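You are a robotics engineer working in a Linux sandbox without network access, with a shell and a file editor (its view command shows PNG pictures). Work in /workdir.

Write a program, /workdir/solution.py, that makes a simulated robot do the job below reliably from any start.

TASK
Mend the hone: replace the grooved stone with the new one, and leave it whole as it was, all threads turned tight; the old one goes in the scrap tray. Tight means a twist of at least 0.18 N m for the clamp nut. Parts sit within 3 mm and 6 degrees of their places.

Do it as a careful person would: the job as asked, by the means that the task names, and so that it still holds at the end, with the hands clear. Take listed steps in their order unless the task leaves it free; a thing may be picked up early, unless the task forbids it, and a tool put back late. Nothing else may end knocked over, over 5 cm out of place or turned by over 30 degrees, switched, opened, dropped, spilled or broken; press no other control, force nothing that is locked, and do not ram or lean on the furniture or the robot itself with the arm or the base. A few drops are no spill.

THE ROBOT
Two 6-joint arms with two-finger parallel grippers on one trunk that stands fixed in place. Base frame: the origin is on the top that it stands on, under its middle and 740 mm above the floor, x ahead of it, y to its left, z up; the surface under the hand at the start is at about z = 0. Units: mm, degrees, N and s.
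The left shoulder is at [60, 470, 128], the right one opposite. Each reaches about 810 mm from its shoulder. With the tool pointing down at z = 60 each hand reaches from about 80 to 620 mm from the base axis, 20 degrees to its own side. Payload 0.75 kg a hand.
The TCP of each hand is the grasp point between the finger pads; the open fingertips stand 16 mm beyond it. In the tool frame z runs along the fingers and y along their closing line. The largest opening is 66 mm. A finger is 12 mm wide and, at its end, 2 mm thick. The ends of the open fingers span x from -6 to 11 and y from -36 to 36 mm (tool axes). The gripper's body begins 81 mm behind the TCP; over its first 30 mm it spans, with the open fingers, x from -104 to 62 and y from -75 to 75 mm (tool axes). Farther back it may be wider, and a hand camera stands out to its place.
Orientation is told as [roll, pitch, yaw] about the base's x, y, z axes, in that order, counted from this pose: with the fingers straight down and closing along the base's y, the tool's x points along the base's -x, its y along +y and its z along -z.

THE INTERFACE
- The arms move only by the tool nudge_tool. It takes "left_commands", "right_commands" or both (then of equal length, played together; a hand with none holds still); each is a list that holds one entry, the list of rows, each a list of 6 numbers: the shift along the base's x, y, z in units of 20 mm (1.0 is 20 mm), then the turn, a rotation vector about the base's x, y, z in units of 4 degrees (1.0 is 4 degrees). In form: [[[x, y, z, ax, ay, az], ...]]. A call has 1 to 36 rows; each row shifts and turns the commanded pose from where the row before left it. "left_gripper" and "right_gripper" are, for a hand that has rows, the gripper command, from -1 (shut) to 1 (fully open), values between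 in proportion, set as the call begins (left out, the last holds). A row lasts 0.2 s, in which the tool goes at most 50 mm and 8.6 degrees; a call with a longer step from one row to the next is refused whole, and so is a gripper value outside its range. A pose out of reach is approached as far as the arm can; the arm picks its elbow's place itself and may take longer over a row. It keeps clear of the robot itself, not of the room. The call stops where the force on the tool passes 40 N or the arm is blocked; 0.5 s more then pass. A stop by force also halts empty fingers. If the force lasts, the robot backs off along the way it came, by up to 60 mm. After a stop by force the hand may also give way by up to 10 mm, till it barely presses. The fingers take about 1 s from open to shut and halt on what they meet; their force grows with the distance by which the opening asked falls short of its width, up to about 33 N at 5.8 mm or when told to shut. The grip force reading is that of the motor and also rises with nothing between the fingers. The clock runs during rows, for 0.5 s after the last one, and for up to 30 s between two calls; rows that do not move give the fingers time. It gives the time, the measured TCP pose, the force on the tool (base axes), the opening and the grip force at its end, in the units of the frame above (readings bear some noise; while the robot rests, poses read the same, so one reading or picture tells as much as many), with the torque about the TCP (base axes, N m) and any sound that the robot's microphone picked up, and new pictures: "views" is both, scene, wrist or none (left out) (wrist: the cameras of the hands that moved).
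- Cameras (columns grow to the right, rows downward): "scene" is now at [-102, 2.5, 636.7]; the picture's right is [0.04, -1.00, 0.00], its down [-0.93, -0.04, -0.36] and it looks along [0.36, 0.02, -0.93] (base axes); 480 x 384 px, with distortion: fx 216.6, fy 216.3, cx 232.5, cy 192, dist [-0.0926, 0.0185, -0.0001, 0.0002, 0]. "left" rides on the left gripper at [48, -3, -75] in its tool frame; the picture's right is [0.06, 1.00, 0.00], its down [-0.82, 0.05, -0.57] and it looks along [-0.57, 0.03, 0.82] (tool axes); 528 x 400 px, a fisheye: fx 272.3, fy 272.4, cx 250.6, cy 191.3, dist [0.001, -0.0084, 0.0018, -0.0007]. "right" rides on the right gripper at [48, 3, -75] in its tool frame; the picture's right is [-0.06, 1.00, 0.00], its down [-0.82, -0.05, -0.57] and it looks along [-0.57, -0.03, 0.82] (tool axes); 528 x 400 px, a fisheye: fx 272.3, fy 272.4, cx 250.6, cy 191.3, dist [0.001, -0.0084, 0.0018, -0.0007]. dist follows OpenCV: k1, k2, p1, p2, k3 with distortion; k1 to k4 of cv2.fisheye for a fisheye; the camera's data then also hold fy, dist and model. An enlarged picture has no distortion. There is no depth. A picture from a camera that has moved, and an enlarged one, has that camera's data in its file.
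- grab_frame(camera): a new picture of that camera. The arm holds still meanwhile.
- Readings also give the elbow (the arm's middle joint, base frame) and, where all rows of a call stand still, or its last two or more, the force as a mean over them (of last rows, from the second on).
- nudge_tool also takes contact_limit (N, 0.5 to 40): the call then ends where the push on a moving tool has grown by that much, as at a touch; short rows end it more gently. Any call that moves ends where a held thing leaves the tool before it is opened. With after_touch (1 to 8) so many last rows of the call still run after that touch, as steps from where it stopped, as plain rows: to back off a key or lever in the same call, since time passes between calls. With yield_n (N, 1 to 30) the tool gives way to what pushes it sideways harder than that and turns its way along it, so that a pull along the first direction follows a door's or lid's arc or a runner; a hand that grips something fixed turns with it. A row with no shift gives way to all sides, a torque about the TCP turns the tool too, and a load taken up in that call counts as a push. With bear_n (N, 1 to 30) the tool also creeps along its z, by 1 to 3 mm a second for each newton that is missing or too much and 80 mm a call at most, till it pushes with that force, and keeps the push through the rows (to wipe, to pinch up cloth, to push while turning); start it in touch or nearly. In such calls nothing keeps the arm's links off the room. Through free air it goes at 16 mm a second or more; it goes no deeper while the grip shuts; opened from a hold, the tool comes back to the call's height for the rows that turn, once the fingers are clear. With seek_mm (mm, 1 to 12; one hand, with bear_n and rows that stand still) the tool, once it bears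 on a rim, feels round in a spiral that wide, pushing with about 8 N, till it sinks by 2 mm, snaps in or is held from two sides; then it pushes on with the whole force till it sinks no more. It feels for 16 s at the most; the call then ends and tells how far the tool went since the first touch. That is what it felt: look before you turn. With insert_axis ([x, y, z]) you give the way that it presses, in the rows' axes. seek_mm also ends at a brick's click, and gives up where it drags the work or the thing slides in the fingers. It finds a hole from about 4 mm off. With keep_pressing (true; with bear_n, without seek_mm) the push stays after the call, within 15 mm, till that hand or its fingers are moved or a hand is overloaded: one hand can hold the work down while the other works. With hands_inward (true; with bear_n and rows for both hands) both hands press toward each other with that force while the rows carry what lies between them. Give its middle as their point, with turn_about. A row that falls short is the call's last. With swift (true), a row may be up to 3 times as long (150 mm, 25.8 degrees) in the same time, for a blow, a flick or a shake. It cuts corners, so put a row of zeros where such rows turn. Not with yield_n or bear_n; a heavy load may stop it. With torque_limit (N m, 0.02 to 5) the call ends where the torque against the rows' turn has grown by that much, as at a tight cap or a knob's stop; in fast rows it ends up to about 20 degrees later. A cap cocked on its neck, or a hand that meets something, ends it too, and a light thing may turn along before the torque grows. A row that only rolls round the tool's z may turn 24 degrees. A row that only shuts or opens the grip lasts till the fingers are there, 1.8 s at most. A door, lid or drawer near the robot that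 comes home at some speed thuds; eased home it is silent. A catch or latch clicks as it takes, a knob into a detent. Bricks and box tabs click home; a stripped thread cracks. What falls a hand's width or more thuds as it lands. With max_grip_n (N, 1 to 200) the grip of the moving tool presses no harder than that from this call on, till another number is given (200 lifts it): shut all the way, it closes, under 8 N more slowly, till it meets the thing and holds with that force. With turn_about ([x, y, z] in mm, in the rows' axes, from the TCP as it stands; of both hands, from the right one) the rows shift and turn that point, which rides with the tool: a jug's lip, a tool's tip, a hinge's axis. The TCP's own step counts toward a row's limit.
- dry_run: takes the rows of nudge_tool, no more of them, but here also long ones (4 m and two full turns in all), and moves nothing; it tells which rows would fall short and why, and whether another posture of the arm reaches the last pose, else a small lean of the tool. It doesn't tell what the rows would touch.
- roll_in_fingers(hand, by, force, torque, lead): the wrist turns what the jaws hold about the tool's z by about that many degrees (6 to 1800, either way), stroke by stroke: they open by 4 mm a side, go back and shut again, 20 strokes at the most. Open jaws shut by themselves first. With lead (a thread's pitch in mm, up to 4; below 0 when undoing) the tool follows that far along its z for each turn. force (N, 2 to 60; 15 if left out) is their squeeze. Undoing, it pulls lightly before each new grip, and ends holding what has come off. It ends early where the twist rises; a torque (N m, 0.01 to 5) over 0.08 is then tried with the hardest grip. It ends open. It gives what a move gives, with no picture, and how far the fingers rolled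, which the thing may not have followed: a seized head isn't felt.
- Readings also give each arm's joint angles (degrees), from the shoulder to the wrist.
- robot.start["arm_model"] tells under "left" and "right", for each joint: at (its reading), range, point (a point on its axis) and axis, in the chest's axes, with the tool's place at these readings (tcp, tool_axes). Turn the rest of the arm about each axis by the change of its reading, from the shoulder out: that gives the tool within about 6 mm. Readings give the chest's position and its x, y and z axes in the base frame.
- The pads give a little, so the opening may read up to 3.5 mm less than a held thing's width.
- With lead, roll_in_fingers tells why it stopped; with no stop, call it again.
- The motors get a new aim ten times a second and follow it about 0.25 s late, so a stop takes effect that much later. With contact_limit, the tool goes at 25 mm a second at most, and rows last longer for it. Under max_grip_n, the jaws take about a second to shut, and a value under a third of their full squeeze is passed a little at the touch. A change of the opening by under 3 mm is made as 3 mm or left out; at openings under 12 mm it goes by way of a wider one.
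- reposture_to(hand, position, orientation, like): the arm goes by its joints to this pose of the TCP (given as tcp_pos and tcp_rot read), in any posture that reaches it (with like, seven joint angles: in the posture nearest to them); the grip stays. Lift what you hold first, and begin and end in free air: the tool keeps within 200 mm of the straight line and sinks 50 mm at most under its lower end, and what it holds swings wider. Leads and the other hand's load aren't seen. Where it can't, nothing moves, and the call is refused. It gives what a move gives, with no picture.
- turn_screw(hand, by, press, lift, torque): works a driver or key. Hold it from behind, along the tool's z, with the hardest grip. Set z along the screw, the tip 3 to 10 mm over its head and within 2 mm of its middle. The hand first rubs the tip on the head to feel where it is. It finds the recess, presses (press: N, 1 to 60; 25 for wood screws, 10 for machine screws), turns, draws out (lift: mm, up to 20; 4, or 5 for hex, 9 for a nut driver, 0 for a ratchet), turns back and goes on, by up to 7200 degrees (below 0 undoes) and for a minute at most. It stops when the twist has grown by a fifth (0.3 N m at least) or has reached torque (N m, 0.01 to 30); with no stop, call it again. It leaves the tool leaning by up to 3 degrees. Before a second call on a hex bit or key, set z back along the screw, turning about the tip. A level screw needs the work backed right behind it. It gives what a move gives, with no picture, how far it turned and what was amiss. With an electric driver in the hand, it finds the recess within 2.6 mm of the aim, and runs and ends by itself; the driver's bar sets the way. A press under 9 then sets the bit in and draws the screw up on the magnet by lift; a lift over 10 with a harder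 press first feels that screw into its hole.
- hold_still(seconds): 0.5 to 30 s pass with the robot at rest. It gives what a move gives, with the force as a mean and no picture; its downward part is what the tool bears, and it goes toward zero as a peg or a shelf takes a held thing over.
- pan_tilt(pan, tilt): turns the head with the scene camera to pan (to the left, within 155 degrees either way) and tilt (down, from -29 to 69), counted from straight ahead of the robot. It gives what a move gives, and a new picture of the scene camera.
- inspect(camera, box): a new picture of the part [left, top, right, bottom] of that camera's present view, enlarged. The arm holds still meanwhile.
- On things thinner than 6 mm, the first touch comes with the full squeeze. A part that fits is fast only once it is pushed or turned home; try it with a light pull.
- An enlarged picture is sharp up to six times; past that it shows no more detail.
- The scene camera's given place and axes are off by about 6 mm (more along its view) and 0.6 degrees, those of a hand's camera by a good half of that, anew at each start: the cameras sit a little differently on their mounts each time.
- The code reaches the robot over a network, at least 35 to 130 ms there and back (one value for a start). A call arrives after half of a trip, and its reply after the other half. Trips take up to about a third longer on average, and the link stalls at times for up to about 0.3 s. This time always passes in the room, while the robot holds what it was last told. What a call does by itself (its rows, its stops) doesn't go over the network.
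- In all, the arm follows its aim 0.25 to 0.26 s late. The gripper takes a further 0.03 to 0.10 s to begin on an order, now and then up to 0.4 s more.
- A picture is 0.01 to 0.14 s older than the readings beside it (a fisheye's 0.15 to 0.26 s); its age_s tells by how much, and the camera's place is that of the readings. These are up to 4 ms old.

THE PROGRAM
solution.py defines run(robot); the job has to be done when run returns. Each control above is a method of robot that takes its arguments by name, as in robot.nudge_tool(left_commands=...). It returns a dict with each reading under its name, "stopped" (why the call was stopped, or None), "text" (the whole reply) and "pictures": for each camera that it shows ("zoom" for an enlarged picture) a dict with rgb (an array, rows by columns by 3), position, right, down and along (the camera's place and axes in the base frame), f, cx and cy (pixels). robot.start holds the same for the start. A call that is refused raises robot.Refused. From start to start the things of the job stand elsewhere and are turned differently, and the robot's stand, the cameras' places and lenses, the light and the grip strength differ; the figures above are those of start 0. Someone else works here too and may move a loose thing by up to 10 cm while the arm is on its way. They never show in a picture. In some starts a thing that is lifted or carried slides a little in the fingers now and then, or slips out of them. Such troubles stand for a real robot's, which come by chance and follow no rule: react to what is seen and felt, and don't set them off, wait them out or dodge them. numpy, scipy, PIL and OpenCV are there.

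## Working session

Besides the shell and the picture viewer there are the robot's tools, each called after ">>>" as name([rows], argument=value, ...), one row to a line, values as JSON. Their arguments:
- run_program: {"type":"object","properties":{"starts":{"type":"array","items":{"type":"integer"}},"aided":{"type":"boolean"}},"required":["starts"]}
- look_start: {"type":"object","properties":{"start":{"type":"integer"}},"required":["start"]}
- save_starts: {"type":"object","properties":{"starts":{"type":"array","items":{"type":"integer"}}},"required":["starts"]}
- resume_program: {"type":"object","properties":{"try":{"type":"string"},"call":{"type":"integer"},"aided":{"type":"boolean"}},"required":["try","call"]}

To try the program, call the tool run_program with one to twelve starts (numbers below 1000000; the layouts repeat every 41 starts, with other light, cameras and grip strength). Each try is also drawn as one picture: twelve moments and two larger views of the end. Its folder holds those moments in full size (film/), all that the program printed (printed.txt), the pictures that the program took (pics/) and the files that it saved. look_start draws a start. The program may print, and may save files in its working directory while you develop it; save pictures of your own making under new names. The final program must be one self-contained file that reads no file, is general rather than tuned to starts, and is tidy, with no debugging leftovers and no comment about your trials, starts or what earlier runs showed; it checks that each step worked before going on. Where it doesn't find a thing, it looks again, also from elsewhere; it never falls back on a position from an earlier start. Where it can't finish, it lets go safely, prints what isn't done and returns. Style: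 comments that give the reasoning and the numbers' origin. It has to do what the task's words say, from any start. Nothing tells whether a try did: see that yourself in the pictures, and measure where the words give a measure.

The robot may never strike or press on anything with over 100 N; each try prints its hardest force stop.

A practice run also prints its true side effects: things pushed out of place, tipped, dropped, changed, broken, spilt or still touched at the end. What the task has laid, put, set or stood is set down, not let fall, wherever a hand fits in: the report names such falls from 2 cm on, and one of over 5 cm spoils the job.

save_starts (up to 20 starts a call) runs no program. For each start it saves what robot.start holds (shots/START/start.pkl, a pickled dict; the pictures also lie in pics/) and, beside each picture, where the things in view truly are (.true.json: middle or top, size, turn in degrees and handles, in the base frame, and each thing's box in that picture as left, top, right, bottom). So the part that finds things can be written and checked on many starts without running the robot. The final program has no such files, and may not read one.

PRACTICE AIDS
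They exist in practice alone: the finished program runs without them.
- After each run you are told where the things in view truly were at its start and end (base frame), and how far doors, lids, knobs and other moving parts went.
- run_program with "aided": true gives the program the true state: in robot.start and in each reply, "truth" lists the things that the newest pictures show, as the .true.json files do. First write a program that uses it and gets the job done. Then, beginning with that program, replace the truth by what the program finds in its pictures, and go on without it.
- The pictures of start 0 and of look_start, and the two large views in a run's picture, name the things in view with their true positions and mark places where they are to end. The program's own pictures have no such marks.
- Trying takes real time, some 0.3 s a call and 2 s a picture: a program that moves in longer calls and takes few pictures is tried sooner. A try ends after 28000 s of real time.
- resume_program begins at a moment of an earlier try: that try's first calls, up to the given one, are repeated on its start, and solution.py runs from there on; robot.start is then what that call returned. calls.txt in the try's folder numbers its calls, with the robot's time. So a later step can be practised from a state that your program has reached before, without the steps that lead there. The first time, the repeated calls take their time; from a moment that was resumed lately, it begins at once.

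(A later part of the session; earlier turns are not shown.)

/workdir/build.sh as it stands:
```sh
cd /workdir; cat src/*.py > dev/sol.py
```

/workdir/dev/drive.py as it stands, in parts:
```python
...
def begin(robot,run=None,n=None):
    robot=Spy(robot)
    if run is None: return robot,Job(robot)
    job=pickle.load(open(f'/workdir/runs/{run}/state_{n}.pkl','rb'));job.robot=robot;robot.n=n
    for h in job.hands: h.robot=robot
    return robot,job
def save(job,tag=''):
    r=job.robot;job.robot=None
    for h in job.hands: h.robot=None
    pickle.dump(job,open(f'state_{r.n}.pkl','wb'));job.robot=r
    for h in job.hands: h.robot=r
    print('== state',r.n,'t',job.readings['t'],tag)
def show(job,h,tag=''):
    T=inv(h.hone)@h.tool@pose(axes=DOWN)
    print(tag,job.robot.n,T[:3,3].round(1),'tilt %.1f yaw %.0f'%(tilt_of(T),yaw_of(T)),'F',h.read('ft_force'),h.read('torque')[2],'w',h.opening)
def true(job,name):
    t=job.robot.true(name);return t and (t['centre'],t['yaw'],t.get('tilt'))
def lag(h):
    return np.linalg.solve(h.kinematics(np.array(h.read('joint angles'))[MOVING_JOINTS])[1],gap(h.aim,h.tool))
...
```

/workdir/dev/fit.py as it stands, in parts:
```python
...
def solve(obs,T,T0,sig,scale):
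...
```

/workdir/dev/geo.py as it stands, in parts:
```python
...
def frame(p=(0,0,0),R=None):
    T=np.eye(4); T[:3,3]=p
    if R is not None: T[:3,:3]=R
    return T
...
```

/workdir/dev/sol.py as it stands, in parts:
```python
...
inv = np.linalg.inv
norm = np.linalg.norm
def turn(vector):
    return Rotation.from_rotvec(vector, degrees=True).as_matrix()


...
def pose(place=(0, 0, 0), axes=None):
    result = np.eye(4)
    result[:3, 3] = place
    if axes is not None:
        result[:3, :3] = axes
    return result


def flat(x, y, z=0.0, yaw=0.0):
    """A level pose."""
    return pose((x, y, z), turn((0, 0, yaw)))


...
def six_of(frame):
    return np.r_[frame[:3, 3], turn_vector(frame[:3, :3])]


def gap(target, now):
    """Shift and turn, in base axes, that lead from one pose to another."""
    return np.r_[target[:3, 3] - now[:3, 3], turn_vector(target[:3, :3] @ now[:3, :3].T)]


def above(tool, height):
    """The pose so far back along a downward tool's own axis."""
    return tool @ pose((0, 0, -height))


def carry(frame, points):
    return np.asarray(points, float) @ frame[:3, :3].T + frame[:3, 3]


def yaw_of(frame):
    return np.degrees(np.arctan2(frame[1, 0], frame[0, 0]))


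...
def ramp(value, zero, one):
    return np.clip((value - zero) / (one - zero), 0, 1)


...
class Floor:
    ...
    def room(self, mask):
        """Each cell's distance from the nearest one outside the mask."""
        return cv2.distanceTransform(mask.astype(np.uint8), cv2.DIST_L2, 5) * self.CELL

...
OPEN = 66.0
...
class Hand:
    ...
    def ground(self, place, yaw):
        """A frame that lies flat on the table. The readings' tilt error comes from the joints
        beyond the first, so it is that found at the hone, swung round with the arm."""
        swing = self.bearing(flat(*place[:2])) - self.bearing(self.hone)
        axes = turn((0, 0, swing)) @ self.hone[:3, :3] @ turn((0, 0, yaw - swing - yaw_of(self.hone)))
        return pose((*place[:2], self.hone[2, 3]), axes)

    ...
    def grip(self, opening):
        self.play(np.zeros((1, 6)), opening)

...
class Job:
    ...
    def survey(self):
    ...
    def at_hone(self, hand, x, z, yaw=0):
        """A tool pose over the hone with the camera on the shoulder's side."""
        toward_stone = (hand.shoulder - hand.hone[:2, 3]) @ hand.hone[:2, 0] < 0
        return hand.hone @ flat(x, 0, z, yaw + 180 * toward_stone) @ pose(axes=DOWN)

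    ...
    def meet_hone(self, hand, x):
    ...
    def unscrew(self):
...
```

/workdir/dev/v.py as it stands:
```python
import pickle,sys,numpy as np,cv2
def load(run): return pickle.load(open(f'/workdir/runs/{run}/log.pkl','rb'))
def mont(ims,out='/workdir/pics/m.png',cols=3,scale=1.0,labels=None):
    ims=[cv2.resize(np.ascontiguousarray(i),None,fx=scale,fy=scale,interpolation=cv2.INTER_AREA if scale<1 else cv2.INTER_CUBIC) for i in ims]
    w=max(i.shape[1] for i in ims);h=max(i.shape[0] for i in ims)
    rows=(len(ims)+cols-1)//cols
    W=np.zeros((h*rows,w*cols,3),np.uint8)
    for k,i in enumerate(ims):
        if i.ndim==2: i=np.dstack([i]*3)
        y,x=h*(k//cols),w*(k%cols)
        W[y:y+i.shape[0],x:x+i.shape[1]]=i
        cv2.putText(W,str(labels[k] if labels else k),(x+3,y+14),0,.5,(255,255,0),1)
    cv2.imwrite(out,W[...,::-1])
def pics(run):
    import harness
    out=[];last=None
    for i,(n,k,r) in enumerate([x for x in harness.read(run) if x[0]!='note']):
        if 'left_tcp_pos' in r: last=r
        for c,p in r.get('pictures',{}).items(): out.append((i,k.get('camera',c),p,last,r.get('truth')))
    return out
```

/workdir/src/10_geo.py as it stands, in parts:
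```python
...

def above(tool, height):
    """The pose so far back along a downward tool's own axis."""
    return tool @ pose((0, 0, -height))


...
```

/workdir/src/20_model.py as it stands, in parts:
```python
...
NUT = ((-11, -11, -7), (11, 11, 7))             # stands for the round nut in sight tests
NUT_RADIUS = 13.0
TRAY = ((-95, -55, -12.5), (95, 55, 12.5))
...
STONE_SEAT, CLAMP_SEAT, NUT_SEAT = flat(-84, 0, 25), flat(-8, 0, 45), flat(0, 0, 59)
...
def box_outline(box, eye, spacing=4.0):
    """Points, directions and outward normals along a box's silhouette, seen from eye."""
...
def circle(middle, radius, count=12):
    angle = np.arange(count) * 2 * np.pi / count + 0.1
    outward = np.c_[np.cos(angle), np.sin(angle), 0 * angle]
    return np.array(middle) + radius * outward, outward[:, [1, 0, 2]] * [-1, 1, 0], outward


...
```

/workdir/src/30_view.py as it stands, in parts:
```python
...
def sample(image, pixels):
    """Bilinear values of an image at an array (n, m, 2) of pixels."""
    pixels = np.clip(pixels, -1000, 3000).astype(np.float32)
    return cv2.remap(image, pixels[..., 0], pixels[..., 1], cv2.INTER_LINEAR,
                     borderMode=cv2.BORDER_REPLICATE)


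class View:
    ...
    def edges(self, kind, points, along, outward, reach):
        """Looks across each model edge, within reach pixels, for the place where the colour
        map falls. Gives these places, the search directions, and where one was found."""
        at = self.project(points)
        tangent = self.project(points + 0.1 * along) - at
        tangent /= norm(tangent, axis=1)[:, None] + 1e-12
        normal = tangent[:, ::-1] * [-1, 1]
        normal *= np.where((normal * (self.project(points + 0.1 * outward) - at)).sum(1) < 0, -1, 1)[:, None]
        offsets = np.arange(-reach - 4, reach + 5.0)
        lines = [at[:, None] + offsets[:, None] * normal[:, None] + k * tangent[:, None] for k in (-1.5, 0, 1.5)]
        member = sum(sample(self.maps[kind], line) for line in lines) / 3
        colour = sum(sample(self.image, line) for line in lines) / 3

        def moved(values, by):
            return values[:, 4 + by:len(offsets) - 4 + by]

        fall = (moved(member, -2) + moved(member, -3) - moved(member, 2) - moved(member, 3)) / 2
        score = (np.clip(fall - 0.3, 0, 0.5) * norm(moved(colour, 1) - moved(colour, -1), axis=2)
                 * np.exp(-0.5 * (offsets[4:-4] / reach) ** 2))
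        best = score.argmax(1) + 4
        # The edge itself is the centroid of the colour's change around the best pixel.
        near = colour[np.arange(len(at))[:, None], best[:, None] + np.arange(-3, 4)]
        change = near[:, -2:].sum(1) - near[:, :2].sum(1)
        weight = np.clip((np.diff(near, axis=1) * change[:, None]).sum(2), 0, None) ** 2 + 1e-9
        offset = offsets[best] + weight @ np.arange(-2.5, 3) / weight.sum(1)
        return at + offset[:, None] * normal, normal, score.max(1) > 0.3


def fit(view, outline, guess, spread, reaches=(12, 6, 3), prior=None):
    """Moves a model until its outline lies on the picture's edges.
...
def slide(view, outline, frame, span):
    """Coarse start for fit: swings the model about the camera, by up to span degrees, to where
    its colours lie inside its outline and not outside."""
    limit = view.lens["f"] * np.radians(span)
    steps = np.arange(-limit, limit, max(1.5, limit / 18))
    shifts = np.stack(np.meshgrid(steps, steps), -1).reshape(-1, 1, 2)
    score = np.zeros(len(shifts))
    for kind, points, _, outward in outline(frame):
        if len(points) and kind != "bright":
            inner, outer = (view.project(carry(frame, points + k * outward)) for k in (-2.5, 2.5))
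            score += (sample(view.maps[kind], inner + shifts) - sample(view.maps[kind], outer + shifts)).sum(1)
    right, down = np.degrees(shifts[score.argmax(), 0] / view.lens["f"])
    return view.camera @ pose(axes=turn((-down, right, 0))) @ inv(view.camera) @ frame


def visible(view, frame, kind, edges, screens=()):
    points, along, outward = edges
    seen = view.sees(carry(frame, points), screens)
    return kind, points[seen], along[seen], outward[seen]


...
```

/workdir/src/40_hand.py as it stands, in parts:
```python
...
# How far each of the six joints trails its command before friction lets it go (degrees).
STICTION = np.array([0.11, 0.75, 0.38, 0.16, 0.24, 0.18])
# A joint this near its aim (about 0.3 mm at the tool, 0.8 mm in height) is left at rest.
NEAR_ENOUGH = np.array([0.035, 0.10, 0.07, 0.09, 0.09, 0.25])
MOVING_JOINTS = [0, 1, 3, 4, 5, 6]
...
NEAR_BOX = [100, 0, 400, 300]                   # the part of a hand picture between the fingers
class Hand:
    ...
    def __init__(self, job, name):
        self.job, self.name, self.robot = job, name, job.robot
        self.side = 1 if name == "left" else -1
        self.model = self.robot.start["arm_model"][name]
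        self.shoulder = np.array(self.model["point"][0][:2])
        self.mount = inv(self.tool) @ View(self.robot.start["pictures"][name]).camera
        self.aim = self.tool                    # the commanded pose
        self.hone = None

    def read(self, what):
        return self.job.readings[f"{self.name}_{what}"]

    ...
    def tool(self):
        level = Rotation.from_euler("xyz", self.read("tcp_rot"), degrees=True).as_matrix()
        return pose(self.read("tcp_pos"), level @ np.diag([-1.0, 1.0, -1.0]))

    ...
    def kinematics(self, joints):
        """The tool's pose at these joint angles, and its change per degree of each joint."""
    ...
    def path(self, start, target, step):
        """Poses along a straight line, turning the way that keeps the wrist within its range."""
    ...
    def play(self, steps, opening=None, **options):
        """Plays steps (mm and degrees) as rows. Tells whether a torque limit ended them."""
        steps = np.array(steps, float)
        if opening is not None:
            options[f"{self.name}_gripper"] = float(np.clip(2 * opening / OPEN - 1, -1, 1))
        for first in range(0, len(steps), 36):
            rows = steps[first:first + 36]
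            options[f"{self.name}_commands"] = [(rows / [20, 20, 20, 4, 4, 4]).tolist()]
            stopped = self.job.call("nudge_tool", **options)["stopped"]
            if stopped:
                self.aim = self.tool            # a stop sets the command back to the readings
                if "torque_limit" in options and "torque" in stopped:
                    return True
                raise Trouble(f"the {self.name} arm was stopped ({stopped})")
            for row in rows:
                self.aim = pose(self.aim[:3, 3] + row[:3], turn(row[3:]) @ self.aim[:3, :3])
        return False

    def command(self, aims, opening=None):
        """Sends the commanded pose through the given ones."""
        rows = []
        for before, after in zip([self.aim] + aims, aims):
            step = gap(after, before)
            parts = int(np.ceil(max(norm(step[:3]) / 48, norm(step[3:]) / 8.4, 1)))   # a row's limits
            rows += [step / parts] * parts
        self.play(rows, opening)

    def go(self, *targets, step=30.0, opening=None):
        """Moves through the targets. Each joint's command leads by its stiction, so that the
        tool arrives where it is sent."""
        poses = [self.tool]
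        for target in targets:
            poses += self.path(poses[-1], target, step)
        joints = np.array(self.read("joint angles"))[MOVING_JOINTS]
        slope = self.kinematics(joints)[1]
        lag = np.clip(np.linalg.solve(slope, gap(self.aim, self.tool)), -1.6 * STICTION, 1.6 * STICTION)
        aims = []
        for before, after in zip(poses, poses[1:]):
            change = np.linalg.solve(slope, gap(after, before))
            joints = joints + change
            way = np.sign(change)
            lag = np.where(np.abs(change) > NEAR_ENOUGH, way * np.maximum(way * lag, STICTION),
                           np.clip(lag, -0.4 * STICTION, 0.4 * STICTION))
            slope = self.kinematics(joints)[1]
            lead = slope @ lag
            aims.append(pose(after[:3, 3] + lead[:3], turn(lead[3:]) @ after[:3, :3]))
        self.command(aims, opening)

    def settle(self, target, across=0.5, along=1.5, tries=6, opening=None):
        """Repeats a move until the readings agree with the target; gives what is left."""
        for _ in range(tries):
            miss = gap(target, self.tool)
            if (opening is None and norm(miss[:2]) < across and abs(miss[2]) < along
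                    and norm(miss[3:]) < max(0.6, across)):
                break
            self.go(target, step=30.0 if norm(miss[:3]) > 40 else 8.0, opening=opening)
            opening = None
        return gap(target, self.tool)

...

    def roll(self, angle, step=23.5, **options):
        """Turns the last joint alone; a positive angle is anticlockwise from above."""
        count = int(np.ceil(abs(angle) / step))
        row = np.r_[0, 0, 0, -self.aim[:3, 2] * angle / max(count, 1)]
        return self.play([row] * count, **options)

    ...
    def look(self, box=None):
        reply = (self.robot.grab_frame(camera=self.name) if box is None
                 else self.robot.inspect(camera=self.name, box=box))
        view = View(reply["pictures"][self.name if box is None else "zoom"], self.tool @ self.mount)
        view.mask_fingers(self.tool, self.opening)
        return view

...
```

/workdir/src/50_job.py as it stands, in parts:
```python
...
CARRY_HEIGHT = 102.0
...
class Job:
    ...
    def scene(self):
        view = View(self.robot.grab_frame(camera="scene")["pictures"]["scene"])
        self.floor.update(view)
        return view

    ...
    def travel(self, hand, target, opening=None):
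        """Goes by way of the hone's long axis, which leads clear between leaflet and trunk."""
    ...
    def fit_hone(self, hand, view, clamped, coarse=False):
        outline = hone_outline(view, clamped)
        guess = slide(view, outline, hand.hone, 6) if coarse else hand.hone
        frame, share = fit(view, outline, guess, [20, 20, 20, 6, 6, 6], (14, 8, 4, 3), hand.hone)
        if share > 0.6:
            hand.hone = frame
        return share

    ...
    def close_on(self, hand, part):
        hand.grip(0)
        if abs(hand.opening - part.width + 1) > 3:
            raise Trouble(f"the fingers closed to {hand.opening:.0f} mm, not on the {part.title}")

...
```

```bash
cd /workdir; python3 - <<'EOF'
p='/workdir/src/40_hand.py';s=open(p).read()
s=s.replace('''        self.hone = None
''','''        self.sag, self.stiction = np.zeros(6), STICTION.copy()
        self.hone = None
''',1)
a=s.index('    def command(self');b=s.index('    def roll(self')
s=s[:a]+'''    def command(self, aims, opening=None):
        """Sends the commanded pose through the given ones, then lets the arm come to rest:
        it creeps on for about a second, and a hand picture is a quarter of a second old."""
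        rows = []
        for before, after in zip([self.aim] + aims, aims):
            step = gap(after, before)
            parts = int(np.ceil(max(norm(step[:3]) / 48, norm(step[3:]) / 8.4, 1)))   # a row's limits
            rows += [step / parts] * parts
        self.play(rows + [np.zeros(6)] * (3 if norm(rows[-1][:3]) > 9 else 2), opening)

    def go(self, *targets, step=30.0, opening=None, free=True):
        """Moves through the targets. Each joint's command leads by its sag and stiction, so that
        the tool arrives where it is sent. Moves through free air refine these two."""
        poses = [self.tool]
        for target in targets:
            poses += self.path(poses[-1], target, step)
        joints = np.array(self.read("joint angles"))[MOVING_JOINTS]
        slope = self.kinematics(joints)[1]
        aims = []
        for before, after in zip(poses, poses[1:]):
            change = np.linalg.solve(slope, gap(after, before))
            joints = joints + change
            way = np.sign(change) * (np.abs(change) > NEAR_ENOUGH)
            slope = self.kinematics(joints)[1]
            lead = slope @ (self.sag + way * self.stiction)
            aims.append(pose(after[:3, 3] + lead[:3], turn(lead[3:]) @ after[:3, :3]))
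        self.command(aims, opening)
        if free:
            short = np.clip(np.linalg.solve(slope, gap(poses[-1], self.tool)), -1.5, 1.5)
            far = ramp(norm(gap(poses[-1], poses[0])[:3]), 10, 60)
            self.sag = self.sag + (0.45 + 0.5 * far) * short
            self.stiction = np.clip(self.stiction + 0.35 * (1 - far) * way * short, 0.5 * STICTION, 1.6 * STICTION)

    def settle(self, target, across=0.5, along=1.2, tries=6, opening=None):
        """Repeats a move until the readings agree with the target; gives what is left."""
        for attempt in range(tries):
            miss = gap(target, self.tool)
            there = norm(miss[:2]) < across and abs(miss[2]) < along and norm(miss[3:]) < max(0.6, across)
            if (there and opening is None) or (attempt > 1 and norm(miss[:3]) > 4):
                break
            self.go(target, step=30.0 if norm(miss[:3]) > 40 else 8.0, opening=opening)
            opening = None
        return gap(target, self.tool)

    def tug(self):
        """Pulls up by 5 mm, which comes to about 12 N on a fixed thing. Tells whether the hand
        rose; if not, the pull is taken back."""
        before, aim = self.tool, self.aim
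        self.go(above(before, 5), step=2.5, free=False)
        if self.tool[2, 3] - before[2, 3] > 2.2:
            return True
        self.command([aim])
        return False

    def lower(self, start, depth):
        """Goes down from the pose start in short steps until something bears the hand, by depth
        at the most; the soft arm presses with about 10 N then. Gives how far it got."""
        for sent in np.arange(2.5, depth + 1, 2.5):
            self.go(above(start, -sent), step=2.5, free=False)
            got = (inv(start) @ self.tool)[2, 3]
            if sent - got > 3.5:
                self.go(self.tool, free=False)
                break
        return got

'''+s[b:]
s=s.replace("STICTION = np.array([0.11, 0.75, 0.38, 0.16, 0.24, 0.18])","STICTION = np.array([0.11, 0.75, 0.38, 0.14, 0.18, 0.12])")
open(p,'w').write(s)
EOF
cat > solution.py <<'EOF'
import sys; sys.path.insert(0,'/workdir/dev')
from drive import *; from drive import _fit
def run(robot):
    robot,job=begin(robot)
    job.survey(); h=job.near
    job.meet_hone(h,0)
    rng=np.random.default_rng(0);rec=[];N=[]
    go=h.go
    def g(T,**k):
        q=joints(h);go(T,**k);rec.append((joints(h)-q,lag(h),gap(T,h.tool),h.sag,h.stiction))
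    h.go=g
    for k in range(15):
        T=job.at_hone(h,0,110)@pose(rng.normal(0,[8,3,1][k%3],3));n=robot.n;m=h.settle(T);N.append(robot.n-n)
    del h.go
    pickle.dump(rec,open('rec.pkl','wb'))
    D,L,E,_,_=np.array(rec).transpose(1,0,2)
    for s in(1,-1): print(s,[ '%.2f~%.2f'%(L[D[:,j]*s>.1,j].mean(),L[D[:,j]*s>.1,j].std()) if (D[:,j]*s>.1).any() else '-' for j in range(6)])
    print('miss',np.abs(E).mean(0),N,h.sag,h.stiction)
    h.go(job.at_hone(h,-34,90),opening=14);T=job.at_hone(h,-34,76);h.settle(T);print(h.lower(T,20));show(job,h,'touch (68)');h.settle(job.at_hone(h,-34,95))
    for a in (160,-320,160): h.roll(a);show(job,h,'roll')
EOF
sh build.sh
```

```text
(no output)
```

>>> run_program(starts=[1,4], aided=true)

```text
start 1: the program ran to its end; ended at 117 s after 84 calls; force stops 0; side effects: none; picture: runs/017_start1/film.png
truly, at the start (base frame, mm): new stone middle [201.0, 296.0, 13.0], turned -12.0 degrees; stone clamp middle [145.0, -1.0, 45.0], turned -90.0 degrees; clamp nut middle [145.0, -9.0, 59.0], turned -90.0 degrees; grooved stone middle [145.0, 75.0, 25.0], turned -90.0 degrees; tray top [56.0, -178.0, 4.0], turned -70.0 degrees; honing leaflet middle [416.0, 19.0, 133.0], turned -74.0 degrees; scrap tray middle [56.0, -178.0, 13.0], turned -70.0 degrees
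truly, at the end (base frame, mm): new stone middle [201.0, 296.0, 13.0], turned -12.0 degrees; stone clamp middle [145.0, -1.0, 45.0], turned -90.0 degrees; clamp nut middle [145.0, -9.0, 59.0], turned -90.0 degrees; grooved stone middle [145.0, 75.0, 25.0], turned -90.0 degrees; tray top [56.0, -178.0, 4.0], turned -70.0 degrees; scrap tray middle [56.0, -178.0, 13.0], turned -70.0 degrees; honing leaflet middle [416.0, 19.0, 133.0], turned -74.0 degrees
    search hone 0.86 [146. -16.] -90
    search tray 0.94 [  58. -188.] -72
    search stone 0.98 [202. 292.] -12
    fit 0.84 [ 2.1  0.  -3.8 -0.1  0.3 -0.2]
    search hone 0.91 [146.   2.] -90
    fit 0.93 [ 2.3 -0.3  1.   1.   1.  -1.2]
    fit 0.94 [ 0.8 -1.4 -0.3 -0.1  0.2  0.2]
    fit 0.96 [ 1.  -0.7  0.1 -0.1  0.1 -0.1]
1 ['0.03~0.09', '-0.39~0.09', '-0.07~0.16', '0.10~0.11', '0.06~0.14', '-0.02~0.17']
-1 ['-0.15~0.08', '-1.73~0.36', '-0.74~0.24', '0.04~0.12', '-0.16~0.18', '-0.08~0.16']
miss [0.46 0.55 0.68 0.16 0.07 0.11] [6, 2, 6, 3, 6, 6, 6, 4, 1, 1, 3, 5, 1, 2, 2] [-0.02 -1.24 -0.33 -0.05 -0.    0.1 ] [0.16 0.71 0.38 0.22 0.1  0.15]
8.78061810453417
touch (68) 78 [-35.9   0.8  67.4] tilt 0.6 yaw -0 F [-1.3, -1.6, -0.6] -0.01 w 14.4
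roll 82 [-35.5   0.5 100.1] tilt 0.2 yaw 160 F [0.0, 0.4, 0.0] -0.03 w 14.4
roll 83 [-36.7   0.4 100.8] tilt 0.5 yaw -160 F [-0.9, 0.6, 0.2] -0.01 w 14.4
roll 84 [-36.2  -0.1 100.9] tilt 0.4 yaw -1 F [0.6, -0.6, -0.3] 0.02 w 14.4

start 4: the program ran to its end; ended at 109 s after 81 calls; force stops 0; side effects: none; picture: runs/017_start4/film.png
truly, at the start (base frame, mm): new stone middle [274.0, -413.0, 13.0], turned -154.0 degrees; stone clamp middle [155.0, 1.0, 45.0], turned 90.0 degrees; clamp nut middle [155.0, 9.0, 59.0], turned 90.0 degrees; grooved stone middle [155.0, -75.0, 25.0], turned 90.0 degrees; tray top [50.0, 192.0, 4.0], turned 82.0 degrees; scrap tray middle [50.0, 192.0, 13.0], turned 82.0 degrees
truly, at the end (base frame, mm): new stone middle [274.0, -413.0, 13.0], turned -154.0 degrees; stone clamp middle [155.0, 1.0, 45.0], turned 90.0 degrees; clamp nut middle [155.0, 9.0, 59.0], turned 90.0 degrees; grooved stone middle [155.0, -75.0, 25.0], turned 90.0 degrees; tray top [50.0, 192.0, 4.0], turned 82.0 degrees; scrap tray middle [50.0, 192.0, 13.0], turned 82.0 degrees; honing leaflet middle [-167.0, -121.0, 133.0], turned 89.0 degrees
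    search hone 0.75 [150.   8.] 90
    search tray 0.93 [ 46. 192.] 84
    search stone 0.96 [ 274. -416.] 24
    fit 0.97 [ 1.   2.6 -4.3  0.3  0.3  0.1]
    search hone 0.92 [156.   5.] 90
    fit 0.92 [ 1.1 -2.2  1.6 -0.8  0.3 -1.8]
    fit 0.94 [ 0.3  0.8 -0.4 -0.1  0.  -0.1]
    fit 0.95 [ 0.5  0.7  0.  -0.   0.  -0.1]
1 ['0.10~0.07', '-0.28~0.10', '-0.30~0.16', '0.22~0.13', '0.16~0.14', '0.14~0.19']
-1 ['-0.11~0.07', '-1.67~0.44', '-0.80~0.16', '0.04~0.07', '0.02~0.15', '-0.12~0.11']
miss [0.62 0.45 0.67 0.13 0.06 0.11] [2, 4, 2, 1, 6, 2, 2, 3, 3, 1, 6, 6, 2, 2, 4] [ 0.03 -1.17 -0.45  0.05  0.02 -0.02] [0.15 0.73 0.19 0.15 0.09 0.19]
7.823004744409417
touch (68) 73 [-34.5   0.2  68.4] tilt 0.3 yaw 0 F [-0.5, 0.6, -0.7] -0.02 w 14.4
roll 79 [-32.5  -0.9  91.9] tilt 0.2 yaw 160 F [0.2, -0.2, -1.2] 0.0 w 14.4
roll 80 [-32.7  -1.4  93.3] tilt 0.2 yaw -160 F [0.5, -1.5, -1.4] 0.01 w 14.4
roll 81 [-32.3  -1.   93.1] tilt 0.3 yaw -0 F [-0.1, 2.2, -1.3] 0.01 w 14.4
```

```bash
cd /workdir; python3 - <<'EOF'
import pickle,numpy as np
np.set_printoptions(precision=2,suppress=True,linewidth=200)
R=pickle.load(open('runs/017_start1/rec.pkl','rb'))
for d,l,e,s,st in R[:34]:
    print(' '.join('%5.2f/%5.2f|'%(d[j],l[j]) for j in range(5)),' miss %4.1f %4.1f %4.1f'%tuple(e[:3]))
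EOF
python3 - <<'EOF'
import sys; sys.path.insert(0,'/workdir/dev')
from harness import *
L=[x for x in read('017_start1') if x[0]!='note']
for i in range(73,83): print(i,L[i][2]['right_tcp_pos'],L[i][2]['right_joint angles'],np.array(L[i][1]['right_commands'][0]).sum(0)*[20,20,20,4,4,4])
EOF
```

```text
-0.20/-0.28| -0.90/-1.90| -0.40/-0.85|  0.40/ 0.26|  1.40/ 0.20|  miss -0.1 -1.1 -0.1
 0.00/-0.16|  0.00/-1.05|  0.00/-0.15|  0.10/-0.04|  0.00/ 0.29|  miss  0.2 -0.9 -0.5
 0.00/-0.13|  0.00/-1.05|  0.20/-0.22| -0.20/-0.02|  0.00/ 0.36|  miss -0.6  0.0  0.2
 0.10/-0.11|  0.00/-1.04| -0.10/-0.61|  0.00/ 0.11|  0.40/ 0.01|  miss  0.5  1.3  0.2
 0.00/-0.32| -0.10/-1.04|  0.00/-0.56|  0.00/ 0.21| -0.10/-0.55|  miss  0.3  0.8 -0.1
-0.30/ 0.00|  0.00/-1.01|  0.00/-0.58|  0.40/-0.07| -0.80/ 0.08|  miss -1.7 -1.7 -0.2
 0.00/ 0.17|  0.00/-1.07| -0.80/-0.80| -0.30/-0.20|  1.40/ 0.08|  miss -1.1 -0.1 -0.2
 0.20/ 0.10|  0.00/-1.01|  0.00/-0.27| -0.10/-0.13| -0.10/ 0.16|  miss  0.1 -0.4 -0.1
 0.30/ 0.01| -0.30/-1.83|  0.10/-0.11| -0.10/ 0.11|  0.30/ 0.14|  miss  0.2 -0.7 -1.1
 0.00/-0.19| -0.10/-0.99|  0.20/-0.18|  0.10/ 0.11|  0.00/ 0.02|  miss  0.7  0.2  0.0
 0.00/-0.25|  0.00/-1.00|  0.00/-0.52|  0.00/ 0.12|  0.10/-0.10|  miss  0.4  0.5  0.0
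 0.00/-0.31|  0.00/-1.01|  0.00/-0.48|  0.00/ 0.26|  0.00/-0.28|  miss  0.4  0.4 -0.1
-0.20/-0.18|  0.00/-1.00|  0.00/-0.46|  0.20/ 0.09| -0.30/-0.17|  miss -0.5 -0.4 -0.2
 0.00/ 0.16|  0.00/-1.01|  0.00/-0.42|  0.00/-0.19|  0.00/-0.00|  miss -0.7 -0.4 -0.3
-0.40/-0.14|  2.70/-0.31| -3.80/-0.88| -0.20/-0.03|  1.40/ 0.15|  miss -0.3  0.4  1.6
 0.10/ 0.11| -0.30/-1.73| -0.30/-0.62|  0.00/ 0.00|  0.20/-0.13|  miss -0.0 -0.8 -2.3
 0.00/-0.05|  0.00/-0.88|  0.30/-0.17|  0.00/ 0.04| -0.10/-0.15|  miss  0.1 -0.0 -0.9
 0.70/-0.11| -0.70/-1.85|  0.60/ 0.11| -0.10/ 0.08|  0.30/-0.10|  miss  1.4 -0.8 -0.2
-0.10/-0.37| -0.10/-1.87|  0.00/ 0.21|  0.00/ 0.13|  0.00/-0.37|  miss  1.2 -0.4 -0.3
-0.30/-0.15|  0.00/-1.10|  0.40/-0.10|  0.20/ 0.08| -0.30/-0.17|  miss -1.4  1.0  1.9
 0.10/-0.02|  0.00/-1.15|  0.00/-0.90|  0.00/ 0.08|  0.00/ 0.16|  miss -0.3  0.7  2.1
 0.00/ 0.03|  0.00/-1.10| -0.30/-0.87|  0.00/ 0.03|  0.10/ 0.26|  miss -0.4 -0.4  0.1
 0.00/ 0.01|  0.00/-1.09|  0.00/-0.52|  0.00/-0.01|  0.50/-0.11|  miss  0.5  1.3  0.2
 0.00/-0.23| -1.10/-1.96|  2.20/ 0.20| -0.10/-0.01| -1.60/-0.44|  miss  0.4 -0.7 -1.1
 0.00/-0.25|  0.00/-1.15|  0.60/-0.12|  0.00/ 0.06| -0.70/ 0.05|  miss  0.0 -0.2  1.6
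 0.00/-0.15|  0.00/-1.11| -0.40/-0.80| -0.10/ 0.19|  0.50/ 0.12|  miss -0.4 -0.5 -0.6
 0.00/-0.16|  0.00/-1.11| -0.10/ 0.07|  0.10/ 0.29|  0.00/-0.01|  miss -0.1 -0.6 -0.8
 0.00/-0.17|  0.00/-1.09|  0.20/-0.07|  0.00/ 0.11|  0.00/ 0.00|  miss  0.3  0.5  0.3
 0.00/-0.20|  0.00/-1.09|  0.00/-0.85|  0.10/ 0.10|  0.00/-0.04|  miss  0.5  0.3  0.1
 1.00/-0.11| -0.90/-2.03|  1.40/ 0.07| -0.10/ 0.11| -0.30/-0.33|  miss  0.6  0.1  0.1
-0.20/-0.13| -0.10/-1.18|  0.40/-0.26|  0.20/-0.01| -0.40/-0.03|  miss -0.9  0.7  1.9
 0.00/ 0.11|  0.00/-1.22| -0.20/-0.93| -0.10/-0.23|  0.10/ 0.25|  miss -1.0 -0.0  0.9
 0.00/ 0.26|  0.00/-1.27| -0.10/-0.89|  0.00/-0.35|  0.00/ 0.29|  miss -1.0 -0.2  0.5
 0.20/ 0.11|  0.00/-1.29|  0.00/-0.47| -0.10/-0.32|  0.20/ 0.02|  miss  1.0 -0.2  0.1
73 [143.2, 31.6, 75.8] [80.7, 32.6, 0.0, 71.5, -0.5, 74.2, -7.9] [-0.16 -0.11 -8.01 -0.63 -0.36  0.15]
74 [143.4, 31.8, 74.6] [80.8, 32.6, 0.0, 71.8, -0.5, 73.8, -7.9] [ 0.15  0.09 -2.5   0.02  0.15 -0.1 ]
75 [143.7, 31.2, 72.0] [80.8, 32.7, 0.0, 72.1, -0.8, 73.5, -7.8] [-0.24 -0.96 -8.84 -0.84 -0.01  0.11]
76 [143.8, 31.7, 70.2] [80.8, 32.8, 0.0, 72.2, -0.8, 73.2, -7.8] [ 0.21  0.45 -2.49  0.14  0.13 -0.11]
77 [143.9, 32.2, 68.7] [80.8, 32.9, 0.0, 72.3, -0.8, 72.9, -7.8] [ 0.04  0.08 -2.5   0.    0.    0.  ]
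78 [144.1, 32.3, 68.9] [80.8, 32.9, 0.0, 72.3, -0.9, 72.9, -7.8] [ 0.78  2.85 11.12  1.31 -0.31 -0.11]
79 [143.6, 29.5, 94.2] [80.8, 31.4, 0.0, 70.0, -0.9, 77.2, -7.7] [-1.03 -2.25 34.96  0.25  0.05  0.1 ]
80 [142.6, 29.3, 95.2] [80.8, 31.4, 0.0, 69.8, -0.6, 77.4, -7.8] [-1.03 -0.   -4.28 -0.78  0.37  0.1 ]
81 [143.3, 30.9, 101.3] [80.8, 31.4, 0.0, 68.7, -0.7, 78.5, -7.9] [ 0.71  0.69  1.31  0.07 -0.18  0.12]
82 [143.3, 31.2, 101.6] [80.8, 31.4, 0.0, 68.6, -0.7, 78.4, -167.7] [  0.     0.     0.    -3.19  -8.73 159.73]
```

```bash
cd /workdir; python3 - <<'EOF'
p='/workdir/src/40_hand.py';s=open(p).read()
s=s.replace('''        """Sends the commanded pose through the given ones, then lets the arm come to rest:
        it creeps on for about a second, and a hand picture is a quarter of a second old."""''','''        """Sends the commanded pose through the given ones."""''')
s=s.replace("self.play(rows + [np.zeros(6)] * (3 if norm(rows[-1][:3]) > 9 else 2), opening)","self.play(rows, opening)")
s=s.replace('''            lead = slope @ (self.sag + way * self.stiction)
            aims.append(pose(after[:3, 3] + lead[:3], turn(lead[3:]) @ after[:3, :3]))
        self.command(aims, opening)
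''','''            aims.append(stepped(after, slope @ (self.sag + way * self.stiction)))
        # The arm gets time to arrive, and is then relieved, so that it stands still for pictures.
        dwell = 3 if norm(gap(poses[-1], poses[-2])[:3]) > 9 else 2
        self.command(aims + aims[-1:] * dwell + [stepped(poses[-1], slope @ self.sag)], opening)
''')
s=s.replace("self.aim = pose(self.aim[:3, 3] + row[:3], turn(row[3:]) @ self.aim[:3, :3])","self.aim = stepped(self.aim, row)")
open(p,'w').write(s)
p='/workdir/src/10_geo.py';s=open(p).read()
s=s.replace('''def above(''','''def stepped(frame, step):
    return pose(frame[:3, 3] + step[:3], turn(step[3:]) @ frame[:3, :3])


def above(''')
open(p,'w').write(s)
EOF
sh build.sh
cat > solution.py <<'EOF'
import sys; sys.path.insert(0,'/workdir/dev')
from drive import *; from drive import _fit
def run(robot):
    robot,job=begin(robot)
    job.survey(); h=job.near
    job.meet_hone(h,0);save(job,'met')
    rng=np.random.default_rng(0);N=[];E=[]
    for k in range(15):
        T=job.at_hone(h,0,110)@pose(rng.normal(0,[8,3,1][k%3],3));n=robot.n;E.append(h.settle(T));N.append(robot.n-n)
    print('miss',np.abs(E).mean(0),N,h.sag,h.stiction)
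    tug=h.tug
    def t():
        show(job,h,'stroke');r=tug();return r
    h.tug=t
    job.unscrew(); del h.tug; show(job,h,'off');save(job,'off'); print(true(job,'clamp nut'))
    h.look(NEAR_BOX)
    h.go(above(h.tool,12),step=4);h.look(NEAR_BOX)
    h.go(job.at_hone(h,0,102));h.look(NEAR_BOX);h.look();save(job,'up'); print(true(job,'clamp nut'))
EOF
```

```text
(no output)
```

>>> run_program(starts=[1,4], aided=true)

```text
start 1: the program ran to its end; ended at 186 s after 115 calls; force stops 0; side effects: hn nut is still touched; picture: runs/018_start1/film.png
truly, at the start (base frame, mm): new stone middle [201.0, 296.0, 13.0], turned -12.0 degrees; stone clamp middle [145.0, -1.0, 45.0], turned -90.0 degrees; clamp nut middle [145.0, -9.0, 59.0], turned -90.0 degrees; grooved stone middle [145.0, 75.0, 25.0], turned -90.0 degrees; tray top [56.0, -178.0, 4.0], turned -70.0 degrees; honing leaflet middle [416.0, 19.0, 133.0], turned -74.0 degrees; scrap tray middle [56.0, -178.0, 13.0], turned -70.0 degrees
truly, at the end (base frame, mm): new stone middle [201.0, 296.0, 13.0], turned -12.0 degrees; stone clamp middle [145.0, -1.0, 45.0], turned -90.0 degrees; clamp nut middle [146.0, -6.0, 91.0], turned 150.0 degrees; grooved stone middle [145.0, 75.0, 25.0], turned -90.0 degrees; tray top [56.0, -178.0, 4.0], turned -70.0 degrees; scrap tray middle [56.0, -178.0, 13.0], turned -70.0 degrees; honing leaflet middle [416.0, 19.0, 133.0], turned -74.0 degrees
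    search hone 0.86 [146. -16.] -90
    search tray 0.94 [  58. -188.] -72
    search stone 0.98 [202. 292.] -12
    fit 0.82 [ 2.1  0.1 -3.8 -0.1  0.2 -0.1]
    search hone 0.91 [146.   2.] -90
    fit 0.93 [ 1.6 -0.7  1.   1.   1.4 -1.1]
    fit 0.93 [ 0.6 -1.  -0.1 -0.1  0.1  0.1]
    fit 0.93 [-0.2 -0.3  1.6  0.   0.2 -0. ]
== state 14 t 22.9 met
miss [0.22 0.18 0.6  0.07 0.05 0.07] [2, 5, 3, 6, 1, 4, 4, 1, 2, 2, 1, 2, 3, 1, 2] [ 0.03 -1.16 -0.28  0.09 -0.15  0.07] [0.11 0.9  0.5  0.09 0.21 0.11]
stroke 62 [ 0.  -0.2 72.7] tilt 0.1 yaw 149 F [0.8, -1.2, 0.7] -0.04 w 24.1
stroke 70 [-0.2  0.2 72.4] tilt 0.1 yaw 149 F [0.3, 0.0, 0.9] -0.04 w 24.8
stroke 81 [ 0.2  0.  74.4] tilt 0.1 yaw 150 F [-0.6, -0.6, -0.1] -0.01 w 24.1
stroke 87 [-0.7  0.4 75.3] tilt 0.3 yaw 150 F [0.7, 1.5, 0.6] -0.03 w 24.3
stroke 94 [ 0.3 -0.1 76.7] tilt 0.1 yaw 150 F [0.1, -1.9, 0.3] 0.0 w 24.7
stroke 100 [-0.5  0.1 77.7] tilt 0.2 yaw 150 F [0.4, 0.8, 0.5] -0.02 w 24.1
stroke 106 [-0.3  0.3 77.9] tilt 0.2 yaw 150 F [-0.4, -1.2, -0.3] 0.0 w 24.8
off 107 [-0.7  0.5 82.2] tilt 0.2 yaw 150 F [-0.3, 0.6, 0.1] -0.01 w 24.8
== state 107 t 177.8 off
([145.0, -9.0, 71.0], -60.0, 0)
== state 114 t 185.5 up
([146.0, -6.0, 91.0], 150.0, 1)

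start 4: the program ran to its end; ended at 186 s after 119 calls; force stops 0; side effects: hn nut is still touched; picture: runs/018_start4/film.png
truly, at the start (base frame, mm): new stone middle [274.0, -413.0, 13.0], turned -154.0 degrees; stone clamp middle [155.0, 1.0, 45.0], turned 90.0 degrees; clamp nut middle [155.0, 9.0, 59.0], turned 90.0 degrees; grooved stone middle [155.0, -75.0, 25.0], turned 90.0 degrees; tray top [50.0, 192.0, 4.0], turned 82.0 degrees; scrap tray middle [50.0, 192.0, 13.0], turned 82.0 degrees
truly, at the end (base frame, mm): new stone middle [274.0, -413.0, 13.0], turned -154.0 degrees; stone clamp middle [155.0, 1.0, 45.0], turned 90.0 degrees; clamp nut middle [155.0, 9.0, 86.0], turned -34.0 degrees; grooved stone middle [155.0, -75.0, 25.0], turned 90.0 degrees; tray top [50.0, 192.0, 4.0], turned 82.0 degrees; scrap tray middle [50.0, 192.0, 13.0], turned 82.0 degrees; honing leaflet middle [-167.0, -121.0, 133.0], turned 89.0 degrees
    search hone 0.75 [150.   8.] 90
    search tray 0.93 [ 46. 192.] 84
    search stone 0.96 [ 274. -416.] 24
    fit 0.97 [ 1.   2.6 -4.3  0.3  0.3  0.1]
    search hone 0.93 [156.   5.] 90
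    fit 0.93 [ 1.1 -2.1  1.5 -0.9  0.3 -1.7]
    fit 0.94 [ 0.5  0.7 -0.1  0.   0.  -0.1]
    fit 0.94 [ 0.1  0.5 -0.3 -0.   0.1  0. ]
== state 14 t 22.7 met
miss [0.21 0.28 0.39 0.07 0.09 0.08] [3, 5, 2, 6, 1, 2, 2, 1, 4, 2, 3, 6, 2, 2, 1] [-0.04 -1.07 -0.56  0.1   0.04 -0.1 ] [0.07 0.71 0.22 0.07 0.09 0.16]
stroke 63 [-0.2  0.4 72.1] tilt 0.1 yaw 165 F [-0.6, 1.1, -0.7] 0.0 w 24.7
stroke 74 [-0.5  0.3 73.8] tilt 0.1 yaw 164 F [-0.2, 1.0, -0.4] -0.08 w 23.9
stroke 83 [ 0.3  0.  74.7] tilt 0.1 yaw 165 F [0.0, 1.9, 2.8] -0.02 w 24.7
stroke 90 [ 0.4  0.  75.6] tilt 0.2 yaw 164 F [-0.4, 2.0, 1.5] -0.07 w 24.3
stroke 97 [-0.1  0.2 76.7] tilt 0.1 yaw 164 F [-1.6, 0.4, 0.4] -0.04 w 24.7
stroke 103 [-0.6  0.4 77.8] tilt 0.2 yaw 164 F [0.1, 0.3, 2.2] 0.01 w 24.3
stroke 110 [ 0.1 -0.1 78.1] tilt 0.1 yaw 164 F [-0.2, -0.1, 0.0] -0.05 w 24.7
off 111 [ 0.6  0.1 81.5] tilt 0.4 yaw 165 F [1.0, -0.6, -0.1] 0.0 w 24.7
== state 111 t 178.3 off
([155.0, 9.0, 70.0], 131.0, 0)
== state 118 t 186.2 up
([155.0, 9.0, 86.0], -34.0, 1)
```

```bash
cd /workdir; python3 - <<'EOF'
import sys; sys.path.insert(0,'/workdir/dev')
from v import *
ims=[]
for r in('018_start1','018_start4'):
    P=[p for p in pics(r) if p[1]!='scene'][-4:]
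    ims+=[P[0][2]['rgb'],P[2][2]['rgb'],P[3][2]['rgb']]
mont(ims,cols=3)
EOF
```

```text
(no output)
```

View /workdir/pics/m.png

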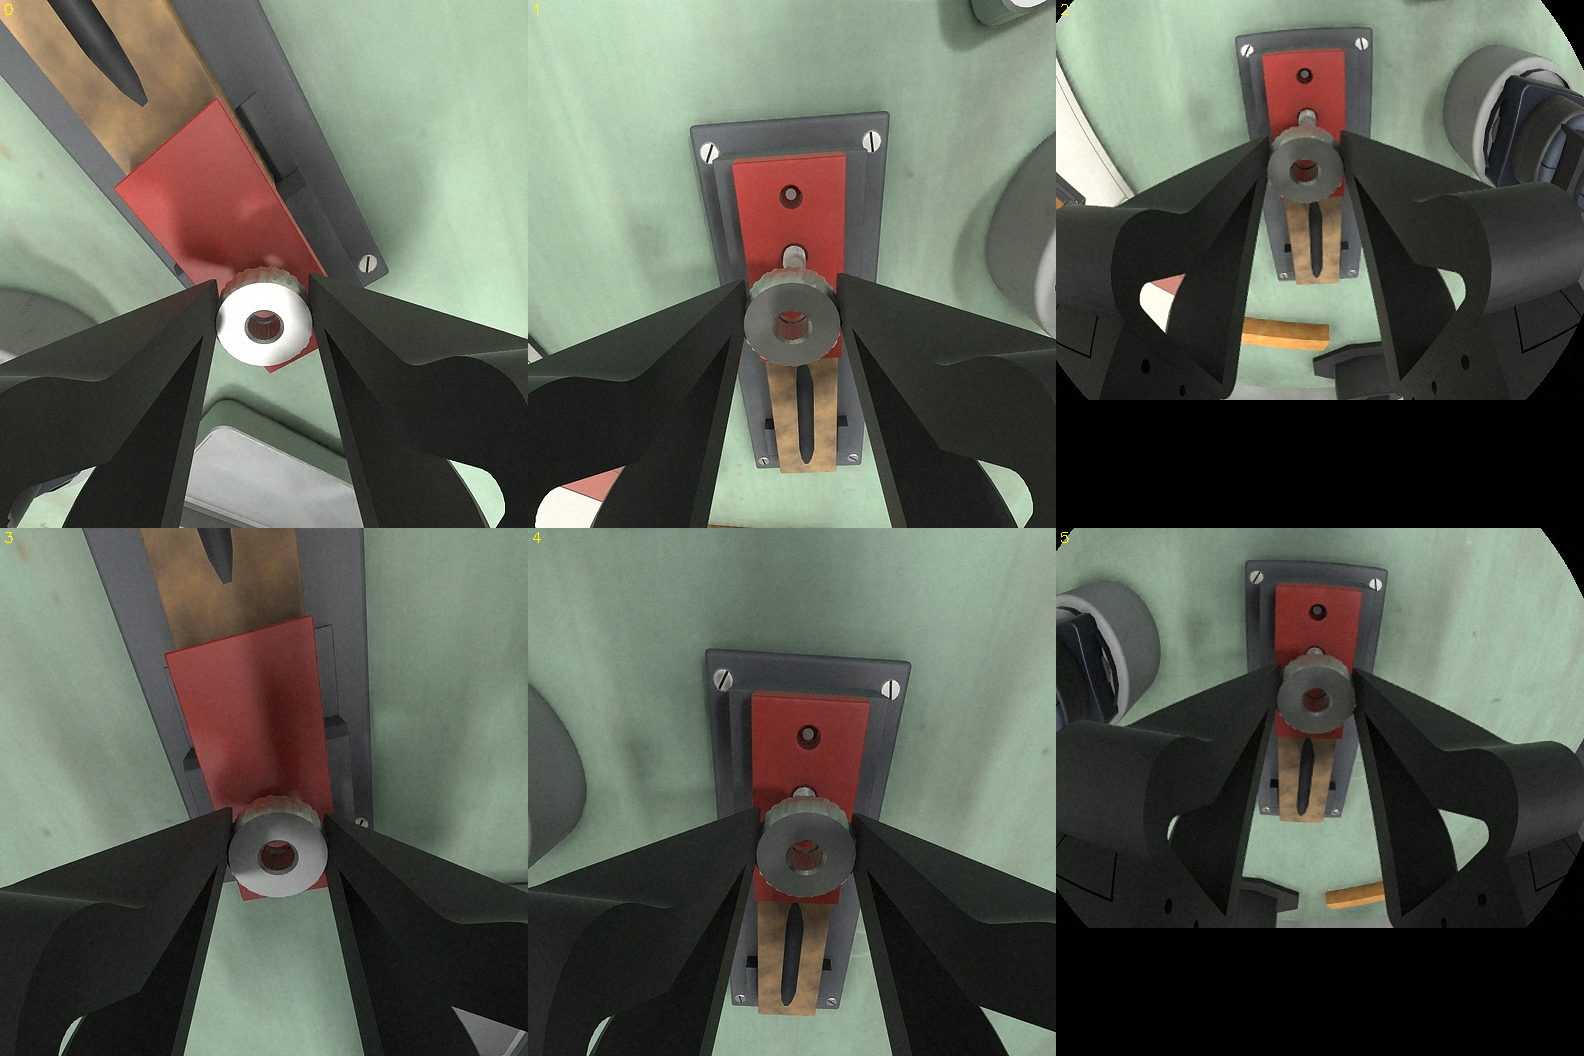

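```bash
cd /workdir; python3 - <<'EOF'
p='/workdir/src/30_view.py';s=open(p).read()
s=s.replace('''        member = sum(sample(self.maps[kind], line) for line in lines) / 3
''','')
s=s.replace('''        fall = (moved(member, -2) + moved(member, -3) - moved(member, 2) - moved(member, 3)) / 2
''','''        fall = 0.5
        if kind != "any":
            member = sum(sample(self.maps[kind], line) for line in lines) / 3
            fall = (moved(member, -2) + moved(member, -3) - moved(member, 2) - moved(member, 3)) / 2
''')
s=s.replace('''kind != "bright"''','''kind not in ("bright", "any")''')
s+='''def part_outline(view, part, screens=()):
    """A block's silhouette. Of the nut only the flat top counts: its knurled side mirrors
    whatever is around it."""
    def outline(frame):
        eye = carry(inv(frame), view.eye)
        if part.kind != "nut":
            return [visible(view, frame, part.colour, box_outline(part.box, eye, 3), screens)]
        rim = circle((0, 0, 7), NUT_RADIUS, 48)
        far = rim[2] @ eye < 0
        return [visible(view, frame, "solid", [a[far] for a in rim]),
                visible(view, frame, "any", [a[~far] for a in rim]),
                visible(view, frame, "any", circle((0, 0, 7), BORE_RADIUS, 24))]
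    return outline


'''
open(p,'w').write(s)
p='/workdir/src/20_model.py';s=open(p).read()
s=s.replace("NUT_RADIUS = 13.0","NUT_RADIUS, BORE_RADIUS = 13.0, 5.2")
open(p,'w').write(s)
p='/workdir/src/50_job.py';s=open(p).read()
s+='''    def free_spot(self, hand):
        """A bare piece of table near the hone, well within the arm's reach and off the trunk."""
        self.scene()
        places = self.floor.points[..., :2]
        reach = norm(places - hand.shoulder, axis=2)
        allowed = (reach > 220) & (reach < 500) & (norm(places, axis=2) > 150) & (places[..., 0] > 60)
        score = np.minimum(self.floor.room(self.floor.bare), 70) - 0.06 * norm(places - self.hone[:2, 3], axis=2)
        place = places[allowed][score[allowed].argmax()]
        self.floor.bare &= norm(places - place, axis=2) > 25
        return self.in_reach(hand, flat(*place, 0, yaw_of(self.hone)))

    def in_reach(self, hand, frame):
        """A table frame from the scene camera, in a hand's terms."""
        return hand.ground(frame[:2, 3] + hand.hone[:2, 3] - self.hone[:2, 3], yaw_of(frame))

    def put(self, hand, part, goal, slack):
        start = above(goal @ inv(part.in_hand), slack)
        self.travel(hand, above(start, 25))
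        hand.settle(start, across=2.0, along=2.0)
        got = hand.lower(start, 2 * slack + 5)
        part.at = hand.tool @ part.in_hand
        hand.grip(part.width + 14)
        hand.go(above(hand.tool, 40), step=10)
        return got

    def grasp(self, hand, part):
        tool = part.at @ part.grasp
        hand.settle(above(tool, 22), opening=part.width + 16)
        hand.settle(tool, across=0.7)
        self.close_on(hand, part)
        part.in_hand = inv(hand.tool) @ part.at

    def lift(self, hand, part):
        height = CARRY_HEIGHT - carry(inv(hand.hone), hand.tool[:3, 3])[2]
        hand.go(above(hand.tool, height), step=5)

    def check_hold(self, hand, part, view):
        guess = hand.tool @ part.in_hand
        frame, share = fit(view, part_outline(view, part), guess, [8, 1, 4, 1, 5, 1], (14, 8, 4, 3))
        part.in_hand = inv(hand.tool) @ frame

    def take_out(self, hand, part, seat):
        x = (seat @ part.grasp)[0, 3]
        self.travel(hand, self.at_hone(hand, x, CARRY_HEIGHT), opening=OPEN)
        self.fit_hone(hand, hand.look(), False)
        part.at = hand.hone @ seat
        self.grasp(hand, part)
        self.lift(hand, part)
        self.check_hold(hand, part, hand.look())


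'''
open(p,'w').write(s)
EOF
sh build.sh
cat > solution.py <<'EOF'
import sys; sys.path.insert(0,'/workdir/dev')
from drive import *; from drive import _fit
def run(robot):
    run,n={146:('018_start1',114),155:('018_start4',118)}[[t for t in robot.grab_frame(camera='scene')['truth'] if t['name']=='grooved stone'][0]['centre'][0]//10==15 and 155 or 146]
    robot,job=begin(robot,run,n+1); h=job.near
    job.nut.in_hand=inv(job.nut.grasp)
    g=job.free_spot(h);print('spot',g[:2,3])
    job.travel(h,above(g@job.nut.grasp,50));h.look([180,100,320,240]);job.check_hold(h,job.nut,h.look(NEAR_BOX));print(six_of(job.nut.in_hand@job.nut.grasp))
    print('put',job.put(h,job.nut,g@pose((0,0,7)),10));h.look(NEAR_BOX);h.look([180,30,320,170]);print(true(job,'clamp nut'));save(job,'nut down')
    job.take_out(h,job.clamp,CLAMP_SEAT);print(six_of(job.clamp.in_hand@job.clamp.grasp));h.look(NEAR_BOX)
    g=job.free_spot(h);print('spot',g[:2,3])
    print('put',job.put(h,job.clamp,g@pose((0,0,7)),10));h.look(NEAR_BOX);print(true(job,'stone clamp'));save(job,'clamp down')
    job.take_out(h,job.old,STONE_SEAT);print(six_of(job.old.in_hand@job.old.grasp));
    g=job.in_reach(h,job.tray)
    if g[:2,0]@h.hone[:2,0]<0: g=g@flat(0,0,0,180)
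    job.travel(h,above(g@pose((0,0,17))@job.old.grasp,70));h.look()
    print('put',job.put(h,job.old,g@pose((0,0,17)),10));h.look();print(true(job,'grooved stone'));save(job,'old down')
    job.travel(h,job.at_hone(h,-84,102),opening=OPEN);job.fit_hone(h,h.look(),False);h.look(NEAR_BOX)
    h.go(job.at_hone(h,-60,90,60));h.look();h.go(job.at_hone(h,-10,90,80));h.look(NEAR_BOX)
    h.go(job.at_hone(h,20,80,0));h.look(NEAR_BOX)
EOF
```

```text
(no output)
```

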